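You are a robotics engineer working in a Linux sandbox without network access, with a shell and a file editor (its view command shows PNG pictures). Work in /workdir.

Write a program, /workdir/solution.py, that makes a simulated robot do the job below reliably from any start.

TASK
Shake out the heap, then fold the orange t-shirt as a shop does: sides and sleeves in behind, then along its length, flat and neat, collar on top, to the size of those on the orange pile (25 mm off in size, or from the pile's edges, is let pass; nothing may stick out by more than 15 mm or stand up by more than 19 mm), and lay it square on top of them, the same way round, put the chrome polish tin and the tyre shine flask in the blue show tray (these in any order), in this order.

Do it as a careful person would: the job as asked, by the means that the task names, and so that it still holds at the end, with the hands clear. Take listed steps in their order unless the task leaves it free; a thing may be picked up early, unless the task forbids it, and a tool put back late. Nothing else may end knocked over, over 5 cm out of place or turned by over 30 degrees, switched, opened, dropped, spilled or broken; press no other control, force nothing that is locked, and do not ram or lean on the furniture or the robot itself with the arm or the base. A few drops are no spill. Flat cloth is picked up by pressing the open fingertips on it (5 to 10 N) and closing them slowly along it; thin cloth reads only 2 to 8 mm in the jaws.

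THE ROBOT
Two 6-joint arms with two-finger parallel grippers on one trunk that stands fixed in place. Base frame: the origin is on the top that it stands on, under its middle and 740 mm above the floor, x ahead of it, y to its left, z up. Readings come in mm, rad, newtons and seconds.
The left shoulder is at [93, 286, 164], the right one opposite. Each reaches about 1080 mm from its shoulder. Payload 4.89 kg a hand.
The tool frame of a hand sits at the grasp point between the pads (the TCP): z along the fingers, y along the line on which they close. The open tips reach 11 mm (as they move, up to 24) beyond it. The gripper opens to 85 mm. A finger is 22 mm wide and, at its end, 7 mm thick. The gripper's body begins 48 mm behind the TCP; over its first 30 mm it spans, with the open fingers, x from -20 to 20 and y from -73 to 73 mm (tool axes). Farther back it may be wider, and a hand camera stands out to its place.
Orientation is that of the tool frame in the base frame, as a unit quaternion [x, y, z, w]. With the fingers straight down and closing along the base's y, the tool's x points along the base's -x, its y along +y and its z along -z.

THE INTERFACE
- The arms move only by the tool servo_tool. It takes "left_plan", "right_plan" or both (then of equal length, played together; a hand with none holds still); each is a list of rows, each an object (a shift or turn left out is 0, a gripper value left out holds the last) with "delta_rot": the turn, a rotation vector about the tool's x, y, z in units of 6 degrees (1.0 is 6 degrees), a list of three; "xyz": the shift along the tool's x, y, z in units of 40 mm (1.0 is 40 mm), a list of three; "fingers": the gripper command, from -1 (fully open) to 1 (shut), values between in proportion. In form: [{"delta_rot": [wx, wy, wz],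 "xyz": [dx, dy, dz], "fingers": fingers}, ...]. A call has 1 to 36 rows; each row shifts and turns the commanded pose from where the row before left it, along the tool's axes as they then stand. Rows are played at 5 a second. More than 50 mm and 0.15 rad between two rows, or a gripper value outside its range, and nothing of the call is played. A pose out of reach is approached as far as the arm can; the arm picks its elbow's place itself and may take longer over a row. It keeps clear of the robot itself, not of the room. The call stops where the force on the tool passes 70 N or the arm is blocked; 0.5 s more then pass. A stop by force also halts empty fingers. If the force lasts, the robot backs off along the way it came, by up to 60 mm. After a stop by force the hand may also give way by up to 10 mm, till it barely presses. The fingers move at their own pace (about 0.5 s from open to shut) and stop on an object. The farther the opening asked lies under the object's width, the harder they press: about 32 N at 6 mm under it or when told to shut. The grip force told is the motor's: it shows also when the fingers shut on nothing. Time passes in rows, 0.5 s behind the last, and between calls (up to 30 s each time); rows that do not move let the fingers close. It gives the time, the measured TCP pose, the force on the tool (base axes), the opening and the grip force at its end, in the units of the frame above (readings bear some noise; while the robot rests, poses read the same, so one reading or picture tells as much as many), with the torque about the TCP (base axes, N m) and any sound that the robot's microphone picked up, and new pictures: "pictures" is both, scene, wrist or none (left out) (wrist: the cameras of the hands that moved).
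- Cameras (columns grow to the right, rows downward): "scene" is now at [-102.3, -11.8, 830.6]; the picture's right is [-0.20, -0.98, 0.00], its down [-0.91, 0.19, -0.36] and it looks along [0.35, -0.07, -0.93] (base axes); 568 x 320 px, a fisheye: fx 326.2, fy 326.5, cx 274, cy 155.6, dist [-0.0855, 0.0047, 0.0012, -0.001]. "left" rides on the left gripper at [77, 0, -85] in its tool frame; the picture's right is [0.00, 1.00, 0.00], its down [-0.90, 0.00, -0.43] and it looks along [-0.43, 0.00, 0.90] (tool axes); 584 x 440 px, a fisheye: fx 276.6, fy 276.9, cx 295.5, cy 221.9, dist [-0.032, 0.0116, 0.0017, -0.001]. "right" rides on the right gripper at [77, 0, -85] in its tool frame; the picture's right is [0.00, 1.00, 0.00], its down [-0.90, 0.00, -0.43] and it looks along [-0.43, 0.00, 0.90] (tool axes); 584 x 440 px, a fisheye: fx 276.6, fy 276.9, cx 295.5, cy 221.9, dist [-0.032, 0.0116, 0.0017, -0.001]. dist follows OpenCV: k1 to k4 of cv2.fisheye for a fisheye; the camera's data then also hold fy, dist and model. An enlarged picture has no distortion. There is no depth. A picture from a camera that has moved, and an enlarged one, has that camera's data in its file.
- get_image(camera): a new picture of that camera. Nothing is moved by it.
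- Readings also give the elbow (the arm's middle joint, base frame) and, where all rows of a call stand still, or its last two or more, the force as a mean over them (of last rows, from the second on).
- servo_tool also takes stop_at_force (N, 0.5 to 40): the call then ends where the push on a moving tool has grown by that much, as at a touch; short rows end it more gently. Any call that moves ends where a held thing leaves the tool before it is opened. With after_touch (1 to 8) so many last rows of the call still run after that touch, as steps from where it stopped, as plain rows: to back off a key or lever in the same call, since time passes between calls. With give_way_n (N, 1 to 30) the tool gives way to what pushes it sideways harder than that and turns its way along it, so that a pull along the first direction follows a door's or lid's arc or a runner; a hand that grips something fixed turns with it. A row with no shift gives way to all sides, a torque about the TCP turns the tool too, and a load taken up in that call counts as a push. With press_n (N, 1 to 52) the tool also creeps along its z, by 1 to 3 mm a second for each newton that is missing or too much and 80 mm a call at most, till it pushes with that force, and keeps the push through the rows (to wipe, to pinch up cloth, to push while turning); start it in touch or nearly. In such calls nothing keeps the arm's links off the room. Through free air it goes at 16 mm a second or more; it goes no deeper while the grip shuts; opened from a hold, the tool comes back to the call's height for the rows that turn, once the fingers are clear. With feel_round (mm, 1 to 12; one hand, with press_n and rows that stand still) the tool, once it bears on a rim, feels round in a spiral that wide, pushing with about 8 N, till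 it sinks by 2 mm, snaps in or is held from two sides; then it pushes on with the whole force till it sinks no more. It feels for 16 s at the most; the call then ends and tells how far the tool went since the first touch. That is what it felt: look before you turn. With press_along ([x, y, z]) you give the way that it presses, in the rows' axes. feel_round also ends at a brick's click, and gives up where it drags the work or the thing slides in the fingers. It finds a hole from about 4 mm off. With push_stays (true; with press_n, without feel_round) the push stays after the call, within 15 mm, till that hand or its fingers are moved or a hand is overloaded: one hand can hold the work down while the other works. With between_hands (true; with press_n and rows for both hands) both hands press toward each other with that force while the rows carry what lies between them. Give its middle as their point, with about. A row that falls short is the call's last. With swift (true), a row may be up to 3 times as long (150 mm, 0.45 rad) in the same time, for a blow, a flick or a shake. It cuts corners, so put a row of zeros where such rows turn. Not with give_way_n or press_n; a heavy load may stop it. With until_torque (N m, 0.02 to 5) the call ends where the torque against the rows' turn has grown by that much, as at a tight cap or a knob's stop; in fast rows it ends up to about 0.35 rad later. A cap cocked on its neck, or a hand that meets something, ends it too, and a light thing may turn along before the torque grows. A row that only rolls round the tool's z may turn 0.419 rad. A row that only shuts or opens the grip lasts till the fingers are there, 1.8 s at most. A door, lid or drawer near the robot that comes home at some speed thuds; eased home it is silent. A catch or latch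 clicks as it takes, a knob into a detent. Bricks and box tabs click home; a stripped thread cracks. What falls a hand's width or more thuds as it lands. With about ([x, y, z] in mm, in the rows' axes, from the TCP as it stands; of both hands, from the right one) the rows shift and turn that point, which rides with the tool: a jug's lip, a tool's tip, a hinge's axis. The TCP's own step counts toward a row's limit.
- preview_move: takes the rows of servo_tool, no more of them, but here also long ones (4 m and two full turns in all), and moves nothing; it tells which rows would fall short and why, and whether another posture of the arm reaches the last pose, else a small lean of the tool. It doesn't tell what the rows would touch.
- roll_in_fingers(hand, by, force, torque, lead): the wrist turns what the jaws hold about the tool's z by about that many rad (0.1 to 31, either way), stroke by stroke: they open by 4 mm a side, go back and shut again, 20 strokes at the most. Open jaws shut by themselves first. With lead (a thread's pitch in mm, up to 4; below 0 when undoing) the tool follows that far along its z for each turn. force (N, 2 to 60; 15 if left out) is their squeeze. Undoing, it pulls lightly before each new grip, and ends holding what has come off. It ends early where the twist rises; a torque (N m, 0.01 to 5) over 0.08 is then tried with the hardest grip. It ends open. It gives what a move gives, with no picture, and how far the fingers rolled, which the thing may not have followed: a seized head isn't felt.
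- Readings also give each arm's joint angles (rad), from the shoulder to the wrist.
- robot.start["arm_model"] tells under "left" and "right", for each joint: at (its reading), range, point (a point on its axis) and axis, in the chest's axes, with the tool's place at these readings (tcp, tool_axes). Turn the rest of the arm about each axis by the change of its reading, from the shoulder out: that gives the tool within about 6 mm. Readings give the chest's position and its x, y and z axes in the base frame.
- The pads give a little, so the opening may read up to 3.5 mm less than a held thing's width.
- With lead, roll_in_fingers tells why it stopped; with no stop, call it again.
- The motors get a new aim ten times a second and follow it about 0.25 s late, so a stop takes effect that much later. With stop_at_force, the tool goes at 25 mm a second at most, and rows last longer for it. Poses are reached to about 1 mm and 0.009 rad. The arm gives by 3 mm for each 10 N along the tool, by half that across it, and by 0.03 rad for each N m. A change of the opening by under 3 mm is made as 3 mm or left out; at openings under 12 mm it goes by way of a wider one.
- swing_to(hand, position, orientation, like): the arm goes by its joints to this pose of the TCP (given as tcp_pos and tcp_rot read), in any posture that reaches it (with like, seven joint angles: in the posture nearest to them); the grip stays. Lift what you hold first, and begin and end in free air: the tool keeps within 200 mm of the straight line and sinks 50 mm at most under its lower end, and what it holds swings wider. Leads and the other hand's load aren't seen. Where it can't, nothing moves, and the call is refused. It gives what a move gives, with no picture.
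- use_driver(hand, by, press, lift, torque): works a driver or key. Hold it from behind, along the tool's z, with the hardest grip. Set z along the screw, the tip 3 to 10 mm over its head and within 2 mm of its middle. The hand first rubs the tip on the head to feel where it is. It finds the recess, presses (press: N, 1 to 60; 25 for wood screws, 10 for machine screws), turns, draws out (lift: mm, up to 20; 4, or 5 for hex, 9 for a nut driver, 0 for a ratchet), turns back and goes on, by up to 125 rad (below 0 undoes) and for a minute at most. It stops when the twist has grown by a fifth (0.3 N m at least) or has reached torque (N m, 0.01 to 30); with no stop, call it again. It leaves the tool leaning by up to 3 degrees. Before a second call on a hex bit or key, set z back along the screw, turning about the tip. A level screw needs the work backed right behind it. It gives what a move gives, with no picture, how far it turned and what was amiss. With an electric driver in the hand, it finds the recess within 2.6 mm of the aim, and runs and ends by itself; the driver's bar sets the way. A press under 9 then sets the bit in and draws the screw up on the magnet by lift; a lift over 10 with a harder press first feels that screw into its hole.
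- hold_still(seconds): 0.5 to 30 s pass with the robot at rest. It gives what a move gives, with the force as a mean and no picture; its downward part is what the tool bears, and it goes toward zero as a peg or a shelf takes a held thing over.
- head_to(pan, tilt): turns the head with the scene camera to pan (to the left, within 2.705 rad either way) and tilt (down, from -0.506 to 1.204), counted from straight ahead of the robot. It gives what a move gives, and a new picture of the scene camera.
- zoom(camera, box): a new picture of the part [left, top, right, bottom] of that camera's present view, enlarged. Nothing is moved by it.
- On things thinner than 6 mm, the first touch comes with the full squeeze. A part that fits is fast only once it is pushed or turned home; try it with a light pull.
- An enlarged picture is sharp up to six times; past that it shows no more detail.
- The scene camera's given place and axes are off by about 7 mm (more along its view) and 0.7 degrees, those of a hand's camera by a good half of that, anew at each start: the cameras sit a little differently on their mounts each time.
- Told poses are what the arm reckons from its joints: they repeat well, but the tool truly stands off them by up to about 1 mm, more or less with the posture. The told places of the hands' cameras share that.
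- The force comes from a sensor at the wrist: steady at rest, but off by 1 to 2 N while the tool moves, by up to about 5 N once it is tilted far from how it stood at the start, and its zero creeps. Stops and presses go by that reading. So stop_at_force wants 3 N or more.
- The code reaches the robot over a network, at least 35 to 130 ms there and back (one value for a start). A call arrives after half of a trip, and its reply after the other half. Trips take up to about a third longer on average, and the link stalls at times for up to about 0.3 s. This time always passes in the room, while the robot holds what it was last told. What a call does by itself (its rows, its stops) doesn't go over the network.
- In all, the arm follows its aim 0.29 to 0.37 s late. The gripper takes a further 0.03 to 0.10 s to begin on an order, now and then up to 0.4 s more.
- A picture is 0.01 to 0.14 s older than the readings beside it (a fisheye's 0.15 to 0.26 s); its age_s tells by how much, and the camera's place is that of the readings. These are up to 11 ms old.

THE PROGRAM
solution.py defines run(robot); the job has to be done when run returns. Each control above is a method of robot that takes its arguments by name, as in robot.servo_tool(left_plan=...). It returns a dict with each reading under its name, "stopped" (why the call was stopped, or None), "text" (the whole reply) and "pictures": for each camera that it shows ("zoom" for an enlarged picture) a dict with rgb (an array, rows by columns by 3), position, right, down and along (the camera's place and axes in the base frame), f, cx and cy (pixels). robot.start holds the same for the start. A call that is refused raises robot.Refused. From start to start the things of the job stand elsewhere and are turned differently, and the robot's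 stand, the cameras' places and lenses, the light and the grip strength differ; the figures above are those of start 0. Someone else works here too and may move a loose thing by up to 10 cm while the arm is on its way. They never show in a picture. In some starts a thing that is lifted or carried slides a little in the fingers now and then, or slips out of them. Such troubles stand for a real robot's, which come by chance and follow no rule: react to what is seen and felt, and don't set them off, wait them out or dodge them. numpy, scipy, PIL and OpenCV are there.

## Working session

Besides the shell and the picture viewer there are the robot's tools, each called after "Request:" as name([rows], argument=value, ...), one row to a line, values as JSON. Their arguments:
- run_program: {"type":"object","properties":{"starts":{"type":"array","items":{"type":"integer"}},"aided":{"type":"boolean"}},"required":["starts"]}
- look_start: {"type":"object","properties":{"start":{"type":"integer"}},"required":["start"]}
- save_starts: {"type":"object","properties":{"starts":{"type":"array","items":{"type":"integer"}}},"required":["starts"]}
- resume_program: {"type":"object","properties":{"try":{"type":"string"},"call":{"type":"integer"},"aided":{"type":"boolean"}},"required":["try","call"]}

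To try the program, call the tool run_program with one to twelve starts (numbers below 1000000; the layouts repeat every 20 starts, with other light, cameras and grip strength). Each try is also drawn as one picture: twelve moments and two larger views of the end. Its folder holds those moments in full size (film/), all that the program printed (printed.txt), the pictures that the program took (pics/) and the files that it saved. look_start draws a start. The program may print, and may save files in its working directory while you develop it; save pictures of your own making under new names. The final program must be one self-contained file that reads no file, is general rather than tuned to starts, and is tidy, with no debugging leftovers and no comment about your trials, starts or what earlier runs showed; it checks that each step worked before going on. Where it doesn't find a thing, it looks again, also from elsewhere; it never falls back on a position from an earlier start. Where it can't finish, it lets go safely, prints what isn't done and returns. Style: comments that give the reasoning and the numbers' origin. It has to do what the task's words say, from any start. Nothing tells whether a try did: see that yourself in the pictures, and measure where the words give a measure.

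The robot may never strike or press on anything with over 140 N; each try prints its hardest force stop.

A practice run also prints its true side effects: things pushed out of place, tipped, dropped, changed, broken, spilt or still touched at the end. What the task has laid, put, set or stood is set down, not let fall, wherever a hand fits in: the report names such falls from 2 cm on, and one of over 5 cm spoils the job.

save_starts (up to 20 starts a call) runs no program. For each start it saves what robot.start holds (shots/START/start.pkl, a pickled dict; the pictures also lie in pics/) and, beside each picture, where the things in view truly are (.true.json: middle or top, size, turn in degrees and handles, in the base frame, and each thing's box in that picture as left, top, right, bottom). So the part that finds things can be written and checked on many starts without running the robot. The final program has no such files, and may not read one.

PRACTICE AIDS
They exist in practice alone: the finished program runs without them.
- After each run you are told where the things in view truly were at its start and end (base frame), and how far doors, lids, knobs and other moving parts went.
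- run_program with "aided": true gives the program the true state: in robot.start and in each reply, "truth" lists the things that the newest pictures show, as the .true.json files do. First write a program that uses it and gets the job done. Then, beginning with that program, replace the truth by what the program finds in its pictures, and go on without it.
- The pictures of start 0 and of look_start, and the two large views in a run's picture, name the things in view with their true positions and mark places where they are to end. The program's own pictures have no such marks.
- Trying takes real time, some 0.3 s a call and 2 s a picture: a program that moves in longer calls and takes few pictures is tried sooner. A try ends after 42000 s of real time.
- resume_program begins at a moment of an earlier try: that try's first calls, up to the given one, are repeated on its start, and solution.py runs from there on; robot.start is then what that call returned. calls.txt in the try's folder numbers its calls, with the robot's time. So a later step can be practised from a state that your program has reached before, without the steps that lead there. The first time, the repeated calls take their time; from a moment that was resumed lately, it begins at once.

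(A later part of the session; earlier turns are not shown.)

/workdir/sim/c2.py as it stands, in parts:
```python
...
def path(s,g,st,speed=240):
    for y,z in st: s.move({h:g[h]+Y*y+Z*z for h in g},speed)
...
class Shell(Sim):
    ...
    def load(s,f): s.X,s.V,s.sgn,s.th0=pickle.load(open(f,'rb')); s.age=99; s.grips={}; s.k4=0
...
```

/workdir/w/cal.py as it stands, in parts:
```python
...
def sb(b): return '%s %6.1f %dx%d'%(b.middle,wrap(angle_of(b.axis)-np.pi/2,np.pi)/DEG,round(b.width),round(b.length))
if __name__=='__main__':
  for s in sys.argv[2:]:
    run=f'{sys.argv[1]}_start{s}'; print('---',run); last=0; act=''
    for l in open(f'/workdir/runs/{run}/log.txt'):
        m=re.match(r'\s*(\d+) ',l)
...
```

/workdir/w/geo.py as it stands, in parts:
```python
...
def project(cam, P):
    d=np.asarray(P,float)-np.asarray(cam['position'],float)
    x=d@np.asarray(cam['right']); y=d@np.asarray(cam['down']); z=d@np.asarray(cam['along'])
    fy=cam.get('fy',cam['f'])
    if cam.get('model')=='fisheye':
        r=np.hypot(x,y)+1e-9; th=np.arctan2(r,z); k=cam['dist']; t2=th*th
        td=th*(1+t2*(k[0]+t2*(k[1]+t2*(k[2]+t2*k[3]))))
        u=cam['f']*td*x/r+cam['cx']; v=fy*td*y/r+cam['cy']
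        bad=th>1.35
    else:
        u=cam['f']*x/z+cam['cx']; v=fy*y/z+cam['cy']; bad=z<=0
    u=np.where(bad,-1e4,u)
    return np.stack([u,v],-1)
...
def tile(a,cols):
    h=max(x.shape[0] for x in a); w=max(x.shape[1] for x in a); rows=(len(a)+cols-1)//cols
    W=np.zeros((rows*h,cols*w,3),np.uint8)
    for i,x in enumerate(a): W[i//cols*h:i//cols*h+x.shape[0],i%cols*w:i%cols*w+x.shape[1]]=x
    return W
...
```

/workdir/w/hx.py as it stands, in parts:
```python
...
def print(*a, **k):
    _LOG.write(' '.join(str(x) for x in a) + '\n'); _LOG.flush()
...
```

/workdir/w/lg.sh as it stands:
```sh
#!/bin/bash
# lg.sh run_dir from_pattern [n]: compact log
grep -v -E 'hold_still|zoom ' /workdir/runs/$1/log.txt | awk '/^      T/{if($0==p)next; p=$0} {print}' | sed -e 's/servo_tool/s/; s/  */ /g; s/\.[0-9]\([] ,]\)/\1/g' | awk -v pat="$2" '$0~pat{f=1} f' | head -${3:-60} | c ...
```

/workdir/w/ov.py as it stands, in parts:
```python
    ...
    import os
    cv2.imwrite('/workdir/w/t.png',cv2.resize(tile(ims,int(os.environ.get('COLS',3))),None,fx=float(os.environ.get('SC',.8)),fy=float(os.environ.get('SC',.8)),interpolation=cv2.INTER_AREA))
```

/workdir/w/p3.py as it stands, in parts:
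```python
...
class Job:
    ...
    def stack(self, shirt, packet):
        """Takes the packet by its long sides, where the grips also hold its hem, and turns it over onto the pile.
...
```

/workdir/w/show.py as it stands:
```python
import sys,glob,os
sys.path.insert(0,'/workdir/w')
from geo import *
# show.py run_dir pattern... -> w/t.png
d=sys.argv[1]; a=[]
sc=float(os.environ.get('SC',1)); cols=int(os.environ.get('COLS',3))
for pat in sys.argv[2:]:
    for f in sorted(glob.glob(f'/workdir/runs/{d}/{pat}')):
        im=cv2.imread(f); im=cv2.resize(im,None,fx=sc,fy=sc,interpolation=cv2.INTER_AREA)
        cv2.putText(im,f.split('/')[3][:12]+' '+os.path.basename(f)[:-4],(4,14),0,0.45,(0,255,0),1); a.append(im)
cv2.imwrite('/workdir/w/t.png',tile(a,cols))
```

View /workdir/w/t1.png

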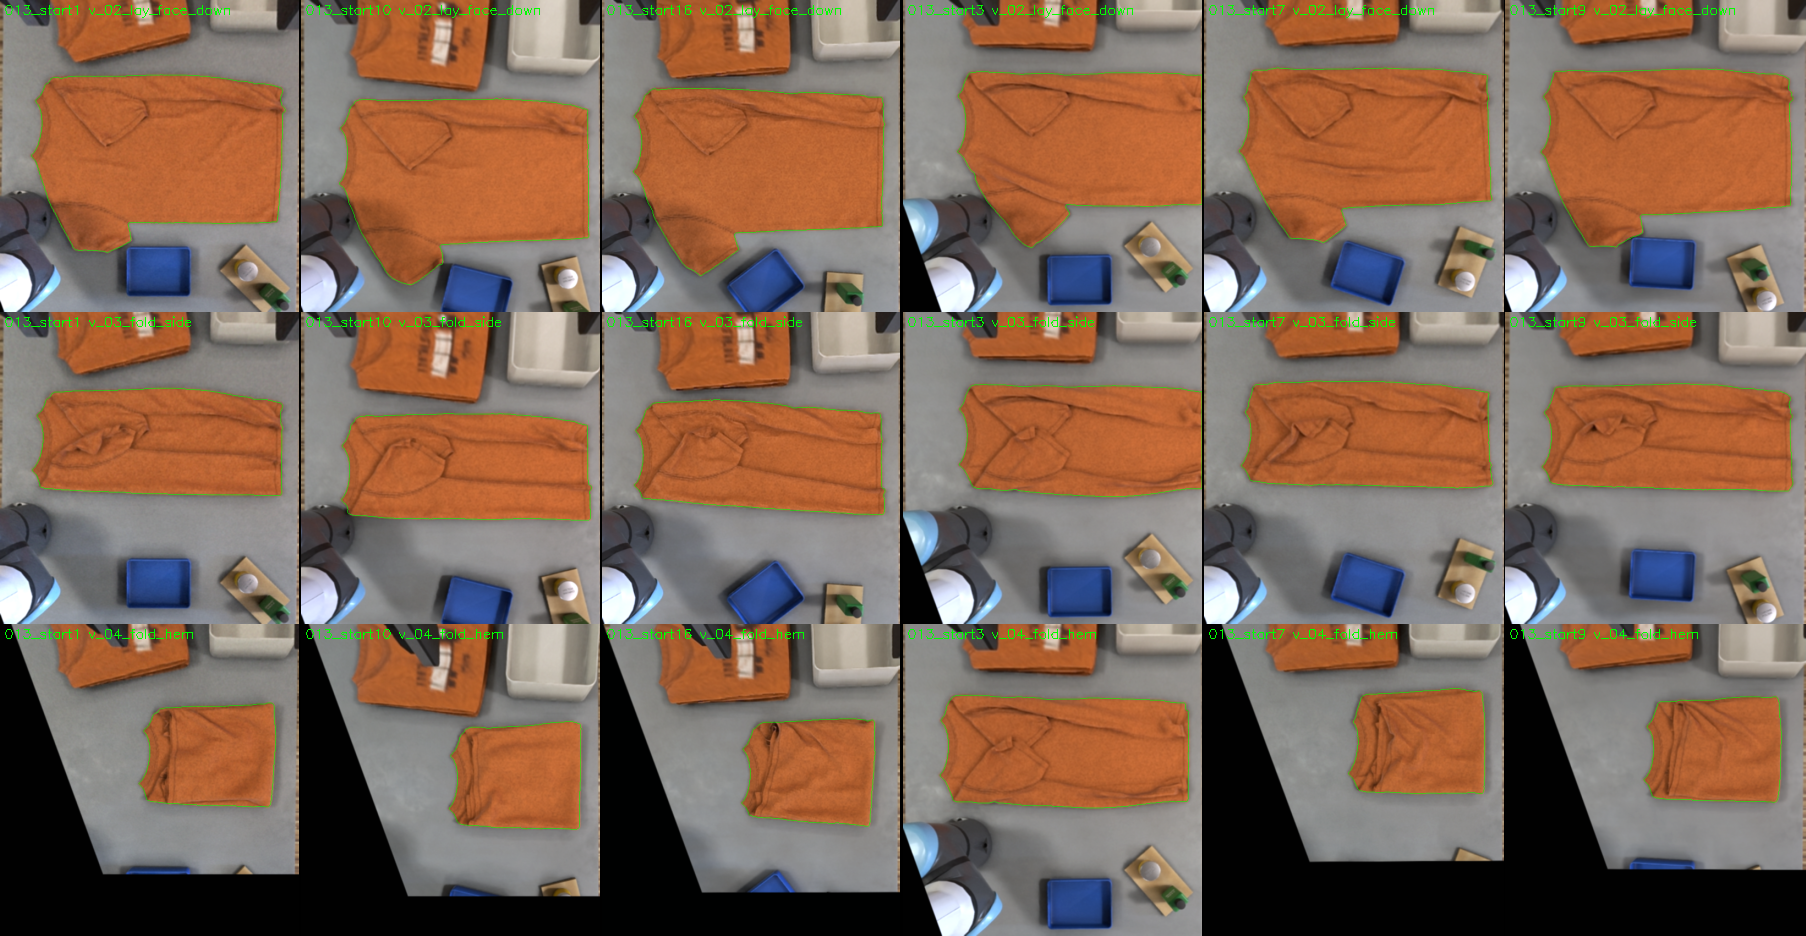

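View /workdir/w/t2.png

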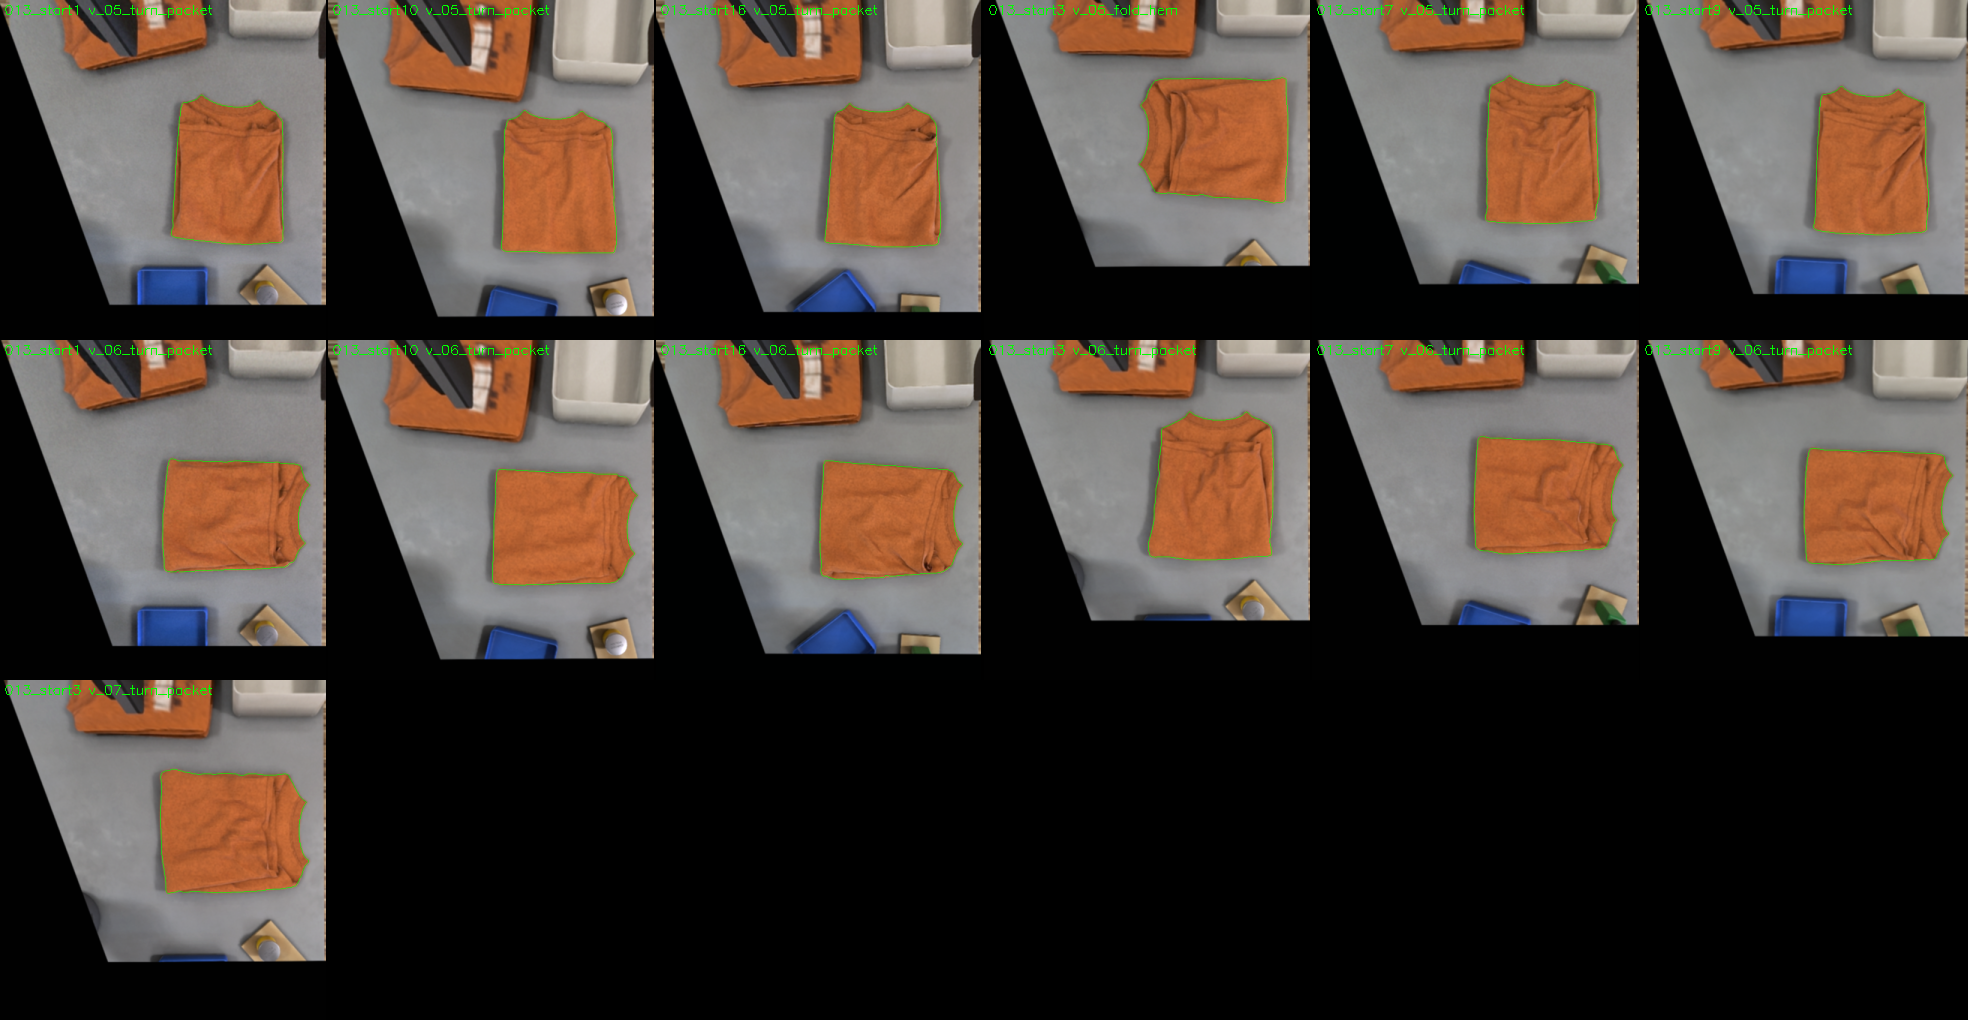

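```bash
cd /workdir; python3 -c "
from PIL import Image; print(Image.open('runs/013_start1/s_10_stack3.png').size)"; SC=0.5 COLS=6 python3 w/show.py '013_*' 's_*stack3*' 's_*stack5*' 's_*stack9*' 's_*stacked*'; python3 -c "
from PIL import Image; print(Image.open('w/t.png').size)"; cp w/t.png w/t1.png; SC=0.55 COLS=6 python3 w/show.py '013_*' 'g_*left*' 'g_*right*'; cp w/t.png w/t2.png; bash w/lg.sh 013_start10 '== stack' 60
```

```text
(568, 568)
(1704, 1136)
== stack (Blob(Box([ 466 -271] -2.1deg 288x356) area 94585 fill 0.92), Box([ 469 -273] -180.5deg 279x356)) min 50.0
== find_pile ([845 -3]) min 50.0
100 s 6 wall 1 t=175 | L [862 -3 439] y0 l0 w85 g0 F[ 0 0 -0] | R [ 59 -480 390] y45 l0 w85 g0 F[-0 -0 -0] 
 -> find_pile Box([846 -4. ] -5.6deg 286x372)
== slide_pile (Box([806 -5] 10.8deg 286x372)) min 50.1
103 s 5 wall 1 t=177 | L [1034 93 80] y-5 l0 w85 g0 F[0 0 0] 
104 s 16 wall 4 t=181 | L [959 140 90. ] y10 l0 w85 g0 F[ 0. 0 -0] 
== find_pile ([806 -5]) min 50.2
105 s 5 wall 1 t=183 | L [823 -5 440] y0 l0 w85 g0 F[ 0 0 -0] | R [ 59 -480 390] y45 l0 w85 g0 F[-0 -0 -0] 
 -> find_pile Box([792 2] 5.7deg 286x372)
108 s 8 wall 1 t=187 | L [ 589 -388 62] y89 l9 w78 g0 F[ 0 -0 0] | R [ 344 -386 59] y-90 l9 w78 g0 F[-0 -0 0. ] 
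109 s 2 wall 12 t=188 | L [ 591 -389 7. ] y89 l9 w78 g0 F[0 1 3] | R [ 345 -387. 8] y-90 l9 w78 g1 F[-0 0 4] 
110 s 6 wall 244 t=195 | L [ 558 -389 5] y89 l27 w8 g16 F[ 0 -0 6] | R [ 378 -387 6] y-90 l27 w7 g14 F[-0 -0 5] 
 T [[433, -366, 6], [520, -409, 7], [419, -282, 25], [508, -281, 5]] [477, -435, 2] 0.26 47.0
111 get_image 0 wall 4 
112 get_image 0 wall 3 
113 s 15 wall 137 t=199 | L [ 557 -259 395] y0 l90 w7 g14 F[ 0 0 -1] | R [ 381 -257 395] y0 l89 w6 g9 F[ 0 -0 -0] 
 T [[444, -287, 344], [518, -266, 409], [428, -234, 274], [506, -262, 264]] [501, -320, 383] 0.07 436.0
 T [[444, -287, 345], [518, -267, 409], [429, -235, 274], [506, -263, 263]] [501, -321, 383] 0.07 435.0
115 s 15 wall 158 t=203 | L [ 723 -225. 398. ] y-93 l46 w7 g14 F[-0 0. -1] | R [ 545 -233. 398] y98 l47 w6 g9 F[ 0 -0. 0] 
 T [[624, -271, 361], [689, -206, 384], [610, -240, 261], [633, -269, 254]] [671, -233, 401] 0.09 435.0
117 s 17 wall 156 t=209 | L [870 124 68] y-78 l36 w7 g13 F[-0 -2 -0] | R [691 107 72] y90 l37 w4 g30 F[ 1 -1 0] 
 T [[775, 89, 53], [836, 144, 65], [769, -25, 44], [796, -33, 49]] [820, 125, 68] 0.25 113.0
119 s 12 wall 67 t=213 | L [928 171 155] y-83 l17 w78 g0 F[ 0 -0 -0] | R [633 61 168] y95 l24 w78 g0 F[-0 -0 -0] 
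 T [[776, 88, 51], [829, 142, 49], [770, -26, 44], [796, -33, 49]] [822, 126, 62] 0.26 92.0
== find_pile ([792 2], 54) min 63.6
121 s 8 wall 2 t=216 | L [809 3 439] y0 l0 w85 g0 F[ 0 0 -0] | R [ 61 -481 388] y45 l0 w84 g0 F[-0 -0 -0] 
 -> find_pile Box([801 1] 6.4deg 286x372)
124 s 3 wall 1 t=220 | L [808 -61 439] y0 l0 w85 g0 F[ 0 0 -0] | R [ 58 -480 389] y45 l0 w84 g0 F[-0 -0 -0] 
127 s 3 wall 1 t=223 | L [809 66 440] y0 l0 w85 g0 F[-0 0 -0] | R [ 59 -479 389] y44 l0 w84 g0 F[-0 -0 -0] 
== return_pile () min 63.7
== find_pile ([792 2], 49) min 63.7
130 s 3 wall 1 t=225 | L [809 2 440. ] y0 l0 w85 g0 F[ 0 0 -0] | R [ 59 -479 389] y45 l0 w84 g0 F[-0 0. -0] 
 -> find_pile Box([800 1] 6.9deg 286x372)
== slide_pile (Box([845 -3] -5.9deg 286x372)) min 63.8
133 s 5 wall 1 t=228 | L [612 60 81] y6 l19 w85 g0 F[0 0 0] 
134 s 16 wall 63 t=233 | L [677 93 88] y-6 l20 w85 g0 F[ 0. 1 -0] 
 T [[841, 88, 51], [902, 133, 49], [815, -22, 44], [841, -33, 49]] [892, 119, 62] 0.26 92.0
== find_pile ([845 -3], 49) min 64.9
135 s 5 wall 2 t=235 | L [863 -2 439] y0 l0 w85 g0 F[ 0 0 -0] | R [ 60 -479 389] y45 l0 w84 g0 F[-0 -0 -0] 
 -> find_pile Box([850 -0] -3.2deg 286x372)
== put_in_tray (find_flask, 44, 55, 52, 1) min 64.9
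== locate (find_tray, [ 135 -157], 260) min 64.9
139 s 5 wall 1 t=238 | R [ 190 -103 258. ] y45 l0 w84 g0 F[-0 -0 -0] 
 -> locate Box([ 138 -154] -14.0deg 128x168)
== locate (find_flask, [ 148 -400], 170) min 65.0
142 s 4 wall 1 t=241 | R [ 204. -345 168] y44 l1 w84 g0 F[-0 -0 -0] 
145 s 2 wall 0 t=243 | R [ 157. -356. 170.] y45 l0 w84 g0 F[-0 -0 -0] 
 -> locate Box([ 100 -411] 13.5deg 27x41)
148 s 5 wall 1 t=246 | R [ 100 -410 122] y13 l0 w84 g0 F[-0 -0 -0] 
149 s 4 wall 3 t=249 | R [ 101 -411 55] y13 l0 w84 g0 F[-0 -0 -0] 
150 s 4 wall 1 t=251 | R [ 99 -411 55] y13 l0 w44 g17 F[-0 -0 -2. ] 
151 s 12 wall 4 t=254 | R [ 148 -117 98] y75 l0 w44 g17 F[-0 -1 -2] 
152 s 7 wall 4 t=257 | R [ 148 -117 47. ] y75 l0 w44 g17 F[-0 -0 -0] stopped in row 7 (right hand): the force on the tool changed by as much as was asked; the commanded pose now lies on the row's line, as far along as the tool go
153 s 3 wall 1 t=258 | R [ 148 -117 46] y75 l0 w64 g0 F[-0 -0 -0] 
== locate (find_tray, [ 138 -154], 260) min 65.4
154 s 3 wall 1 t=260 | R [ 192 -100 260] y45 l0 w85 g0 F[-1 -0 -1] 
 -> locate Box([ 138 -154] -13.6deg 128x168)
== locate (find_flask, [ 148 -117], 170) min 65.4
157 s 2 wall 1 t=262 | R [203. -62 170] y45 l0 w85 g0 F[-0 -0 -0] 
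```

View /workdir/w/t1.png

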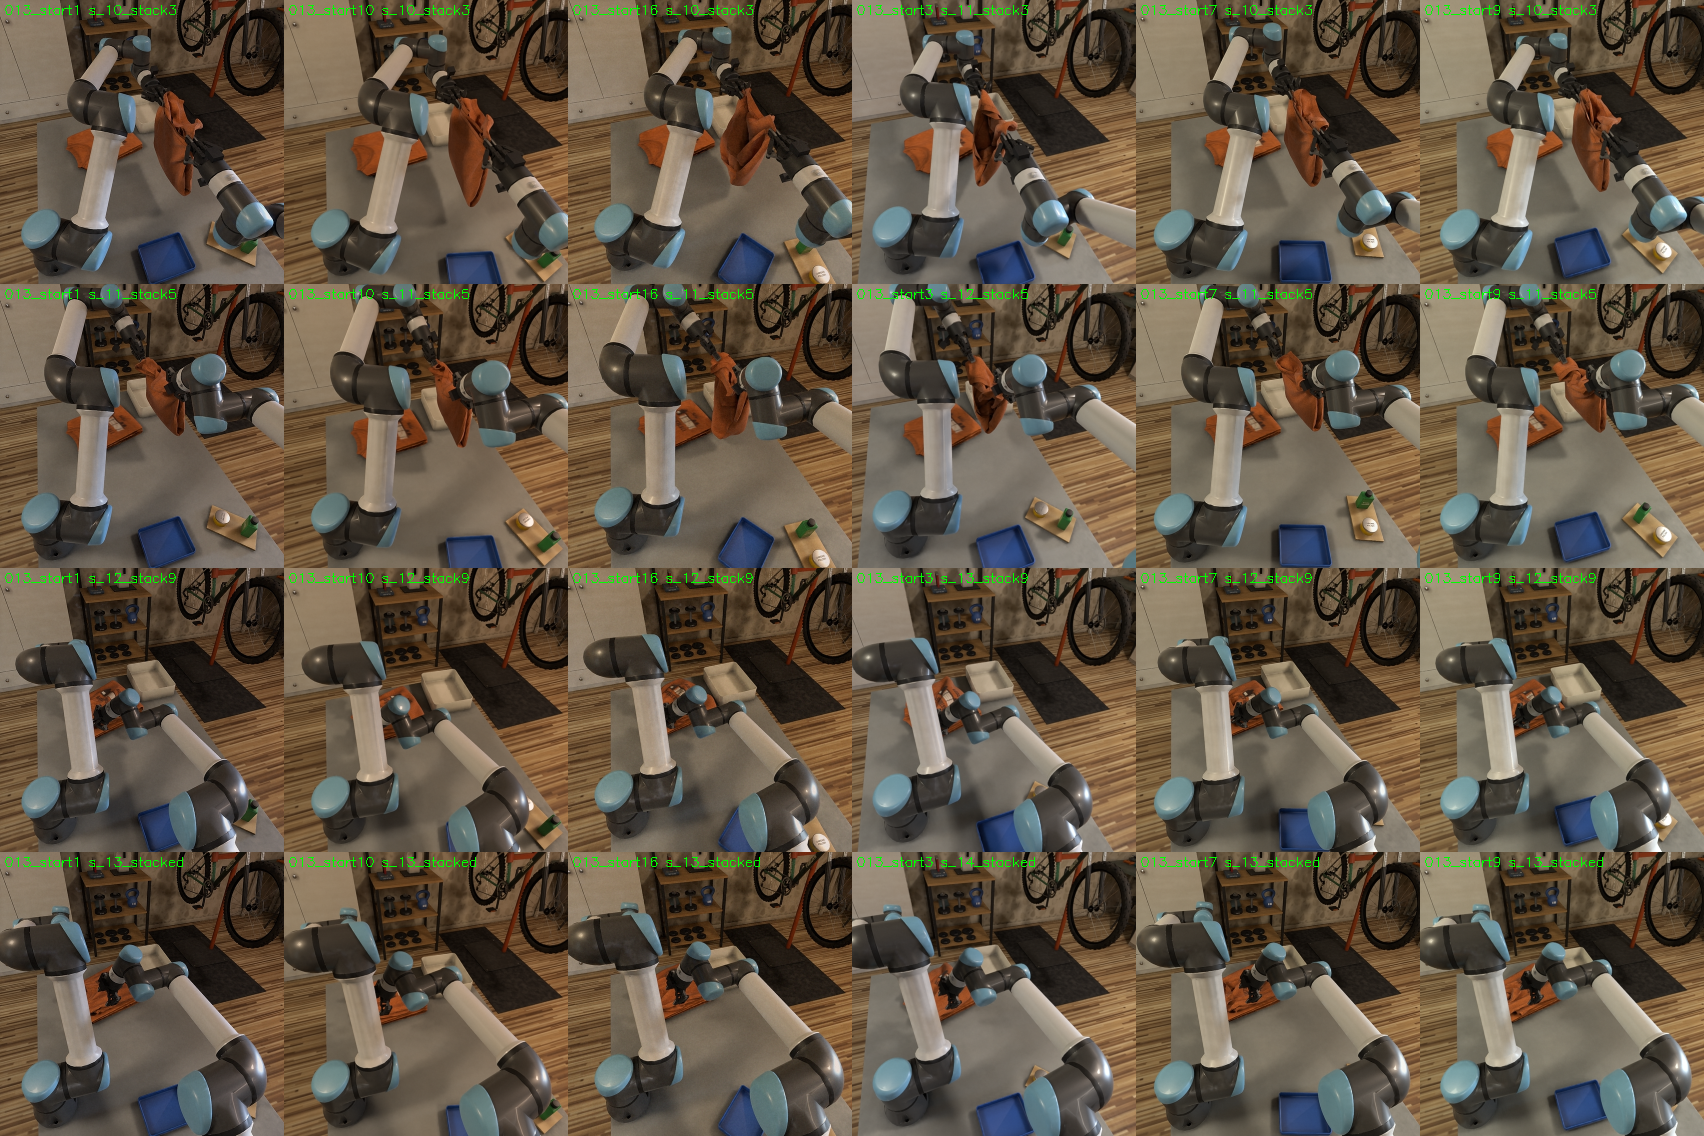

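View /workdir/w/t2.png

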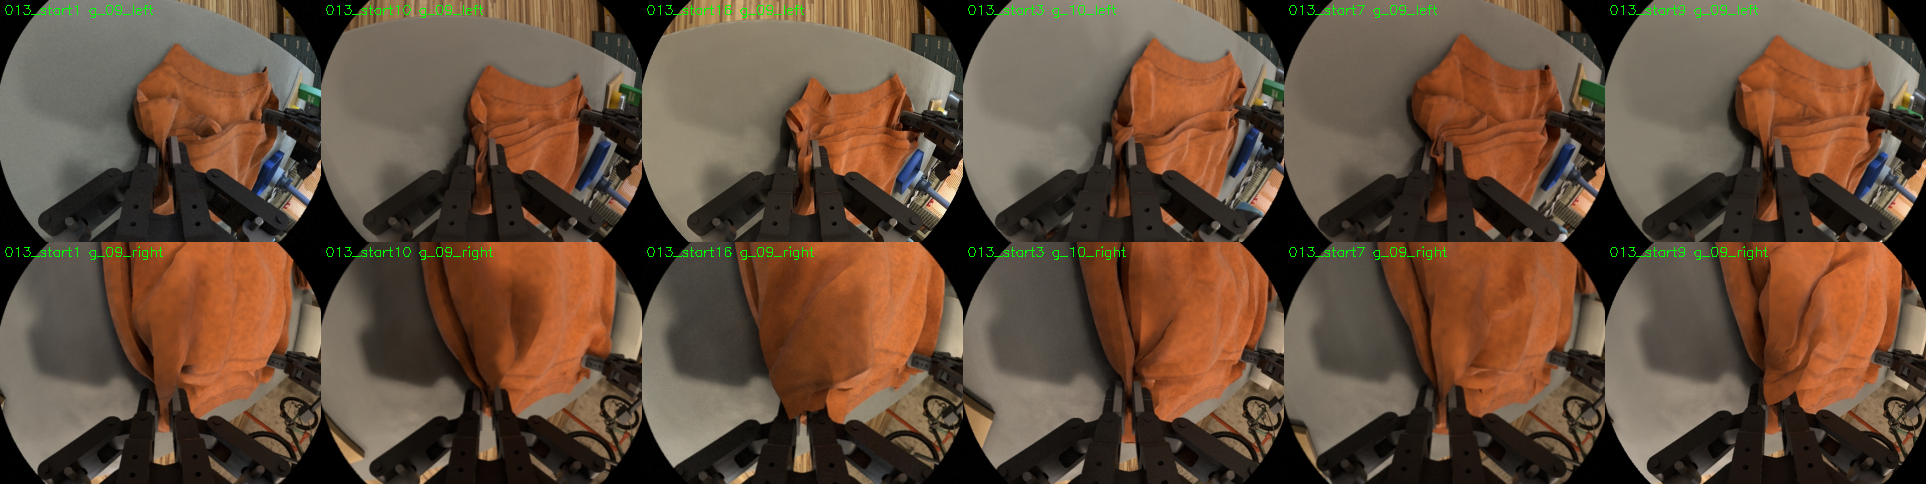

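```bash
cd /workdir; ls w sim; cat > w/st.py <<'E'
import sys,glob,pickle,os
sys.path.insert(0,'/workdir/w')
from geo import tile
import numpy as np, cv2
def pix(P,pts):
    d=(pts-P['position'])@P['axes'].T
    return (P['centre']+P['f']*d[...,:2]/np.maximum(d[...,2:],1)).astype(np.float32)
def height(two,half=(210,240),cell=2,zs=np.arange(-6,125,1.0),sig=4):
    c=(two[0]['position'][:2]+two[1]['position'][:2])/2
    # centre on orange
    def sample(P,g,z): return cv2.remap(P['rgb'],pix(P,np.dstack([g,np.full(g.shape[:2],z)])),None,cv2.INTER_LINEAR).astype(np.float32)
    c=c+np.array([60.,0])
    g=np.stack(np.meshgrid(np.arange(-half[0],half[0],cell)+c[0],np.arange(-half[1],half[1],cell)+c[1]),-1)
    cost=[];rg=[]
    for z in zs:
        a,b=[sample(P,g,z) for P in two]
        rg.append((a+b)/2)
        f=[]
        for x in (a,b):
            x=np.log(x+4); x=cv2.GaussianBlur(x,(0,0),0.7); x=x-cv2.GaussianBlur(x,(0,0),6); f.append(x)
        num=cv2.GaussianBlur((f[0]*f[1]).sum(-1),(0,0),sig); den=np.sqrt(cv2.GaussianBlur((f[0]**2).sum(-1),(0,0),sig)*cv2.GaussianBlur((f[1]**2).sum(-1),(0,0),sig))+1e-5
        cost.append(1-num/den)
    cost=np.array(cost)
    # semi-global smoothing
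    def sweep(C):
        out=np.zeros_like(C); prev=C[:,0].copy(); out[:,0]=prev
        for i in range(1,C.shape[1]):
            m=prev.min(0); up=np.vstack([prev[1:],prev[-1:]]); dn=np.vstack([prev[:1],prev[:-1]])
            up2=np.vstack([prev[2:],prev[-2:]]); dn2=np.vstack([prev[:2],prev[:-2]])
            prev=C[:,i]+np.minimum(np.minimum(prev,np.minimum(np.minimum(up,dn)+0.05,np.minimum(up2,dn2)+0.12)),m+1.5)-m; out[:,i]=prev
        return out
    S=sweep(cost)+sweep(cost[:,::-1])[:,::-1]; T=cost.transpose(0,2,1); S+=(sweep(T)+sweep(T[:,::-1])[:,::-1]).transpose(0,2,1)
    k=S.argmin(0); H=zs[k]; rgb=np.take_along_axis(np.array(rg),k[None,:,:,None],0)[0]
    return g,H,rgb
if __name__=='__main__':
    ims=[];hs=[]
    for f in sorted(glob.glob('/workdir/runs/'+sys.argv[1])):
        two=pickle.load(open(f,'rb')); strip='side' in f
        g,H,rgb=height(two,(210,370) if strip else (210,240))
        o=((rgb[...,1]/(rgb[...,0]+1))<0.62); o=cv2.morphologyEx(np.uint8(o),cv2.MORPH_OPEN,np.ones((5,5))); n,l,s,_=cv2.connectedComponentsWithStats(o); o=np.uint8(l==1+np.argmax(s[1:,4]))
        cs,_=cv2.findContours(o,0,1); o=cv2.drawContours(o,cs,-1,1,-1); oe=cv2.erode(o,np.ones((7,7)))>0
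        base=39 if 'stack' in f else 0
        print(f.split('/')[3],os.path.basename(f),'pct 10/50/75/90/98/max',np.percentile(H[oe]-base,[10,50,75,90,98,100]).round())
        col=cv2.applyColorMap(np.uint8(np.clip((H-base)/60,0,1)*255),cv2.COLORMAP_TURBO); col[o==0]//=4
        im=np.ascontiguousarray(np.uint8(np.clip(rgb*1.2,0,255))[:,:,::-1].transpose(1,0,2)[::-1,::-1]); col=np.ascontiguousarray(col.transpose(1,0,2)[::-1,::-1])
        both=cv2.resize(np.vstack([im,col]),None,fx=1.25,fy=1.25); cv2.putText(both,f.split('/')[3][4:]+' '+os.path.basename(f)[:-4],(4,14),0,0.45,(0,255,0),1)
        ims.append(both)
    cv2.imwrite('/workdir/w/t.png',tile(ims,int(os.environ.get('COLS',6))))
E
python3 w/st.py '013_*/st_*turn*'; cp w/t.png w/t1.png; python3 w/st.py '013_*/st_*stack*'; cp w/t.png w/t2.png; COLS=3 python3 w/st.py '013_*/st_*side*'; cp w/t.png w/t3.png
```

```text
sim:
A0.pkl
A1.pkl
Ab700.pkl
Ab701.pkl
Ab950.pkl
Ab951.pkl
B0.pkl
B1.pkl
H0.pkl
H1.pkl
Hu0.pkl
Hu1.pkl
Hv0.pkl
Hv1.pkl
Tone0.pkl
Tone1.pkl
Ttwo0.pkl
Ttwo1.pkl
c2.py
cl.py
dstrip17.pkl
dstrip22.pkl
go.sh
hemover17.pkl
hemover22.pkl
k1.py
k2.py
k3.py
k4.py
k5.py
k6.py
k7.py
k8.py
ops.py
pack0_110.pkl
pack0_140.pkl
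pack0_170.pkl
pack17_280.pkl
pack17_420.pkl
pack1_110.pkl
pack1_140.pkl
pack1_170.pkl
pack24_280.pkl
pack24_420.pkl
roll17_130.pkl
roll17_200.pkl
roll24_130.pkl
roll24_200.pkl
sh.py
sh17.pkl
sh22.pkl
sh24.pkl
shop17_590.pkl
shop17_680.pkl
shop24_590.pkl
shop24_680.pkl
strip.pkl
strip0.pkl
strip1.pkl
strip17.pkl
strip24.pkl
t1.py
t2.py
t3.py
t4.py
t5.py
t6.py
t7.py
t8.py
topover17.pkl
topover22.pkl

w:
cal.py
clear.py
dry.py
e1.py
e2.py
e3.py
e4.py
geo.py
hx.py
layouts.pkl
lg.sh
lib0.py
lib1.py
m0.png
m1.png
ov.py
p1.py
p2.py
p2_010.py
p2_012.py
p3.py
p3_009.py
p3_010.py
p3_012.py
r1.py
r2.py
rv.py
show.py
sites.py
t.png
t1.png
t2.png
t6.png
tt.py
tv.py
tv2.py
v10.py
v11.py
v12.py
v13.py
v9.py
013_start1 st_09_turn_packet.pkl pct 10/50/75/90/98/max [ 10.  21.  27.  31. 121. 124.]
013_start10 st_09_turn_packet.pkl pct 10/50/75/90/98/max [  7.  16.  21.  25.  29. 123.]
013_start16 st_09_turn_packet.pkl pct 10/50/75/90/98/max [ 6. 19. 22. 27. 32. 81.]
013_start3 st_10_turn_packet.pkl pct 10/50/75/90/98/max [  8.  21.  28.  32.  36. 124.]
013_start7 st_09_turn_packet.pkl pct 10/50/75/90/98/max [  9.  24.  29.  33. 105. 124.]
013_start9 st_09_turn_packet.pkl pct 10/50/75/90/98/max [ 11.  24.  27.  31. 101. 124.]
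013_start1 st_13_stack.pkl pct 10/50/75/90/98/max [11. 27. 30. 35. 41. 52.]
013_start10 st_13_stack.pkl pct 10/50/75/90/98/max [10. 25. 29. 33. 39. 42.]
013_start16 st_13_stack.pkl pct 10/50/75/90/98/max [ 4. 22. 30. 37. 43. 45.]
013_start3 st_14_stack.pkl pct 10/50/75/90/98/max [ 6. 29. 41. 54. 67. 71.]
013_start7 st_13_stack.pkl pct 10/50/75/90/98/max [10. 28. 34. 39. 62. 81.]
013_start9 st_13_stack.pkl pct 10/50/75/90/98/max [16. 31. 35. 38. 43. 44.]
013_start1 st_05_fold_side.pkl pct 10/50/75/90/98/max [  5.  11.  15.  26. 124. 124.]
013_start10 st_05_fold_side.pkl pct 10/50/75/90/98/max [  2.   8.  11.  16.  80. 124.]
013_start16 st_05_fold_side.pkl pct 10/50/75/90/98/max [ 1.  8. 12. 15. 18. 22.]
013_start3 st_05_fold_side.pkl pct 10/50/75/90/98/max [  2.  10.  15.  20.  25. 121.]
013_start7 st_05_fold_side.pkl pct 10/50/75/90/98/max [  3.  12.  17.  23.  36. 124.]
013_start9 st_05_fold_side.pkl pct 10/50/75/90/98/max [  6.  11.  15.  18.  28. 123.]
```

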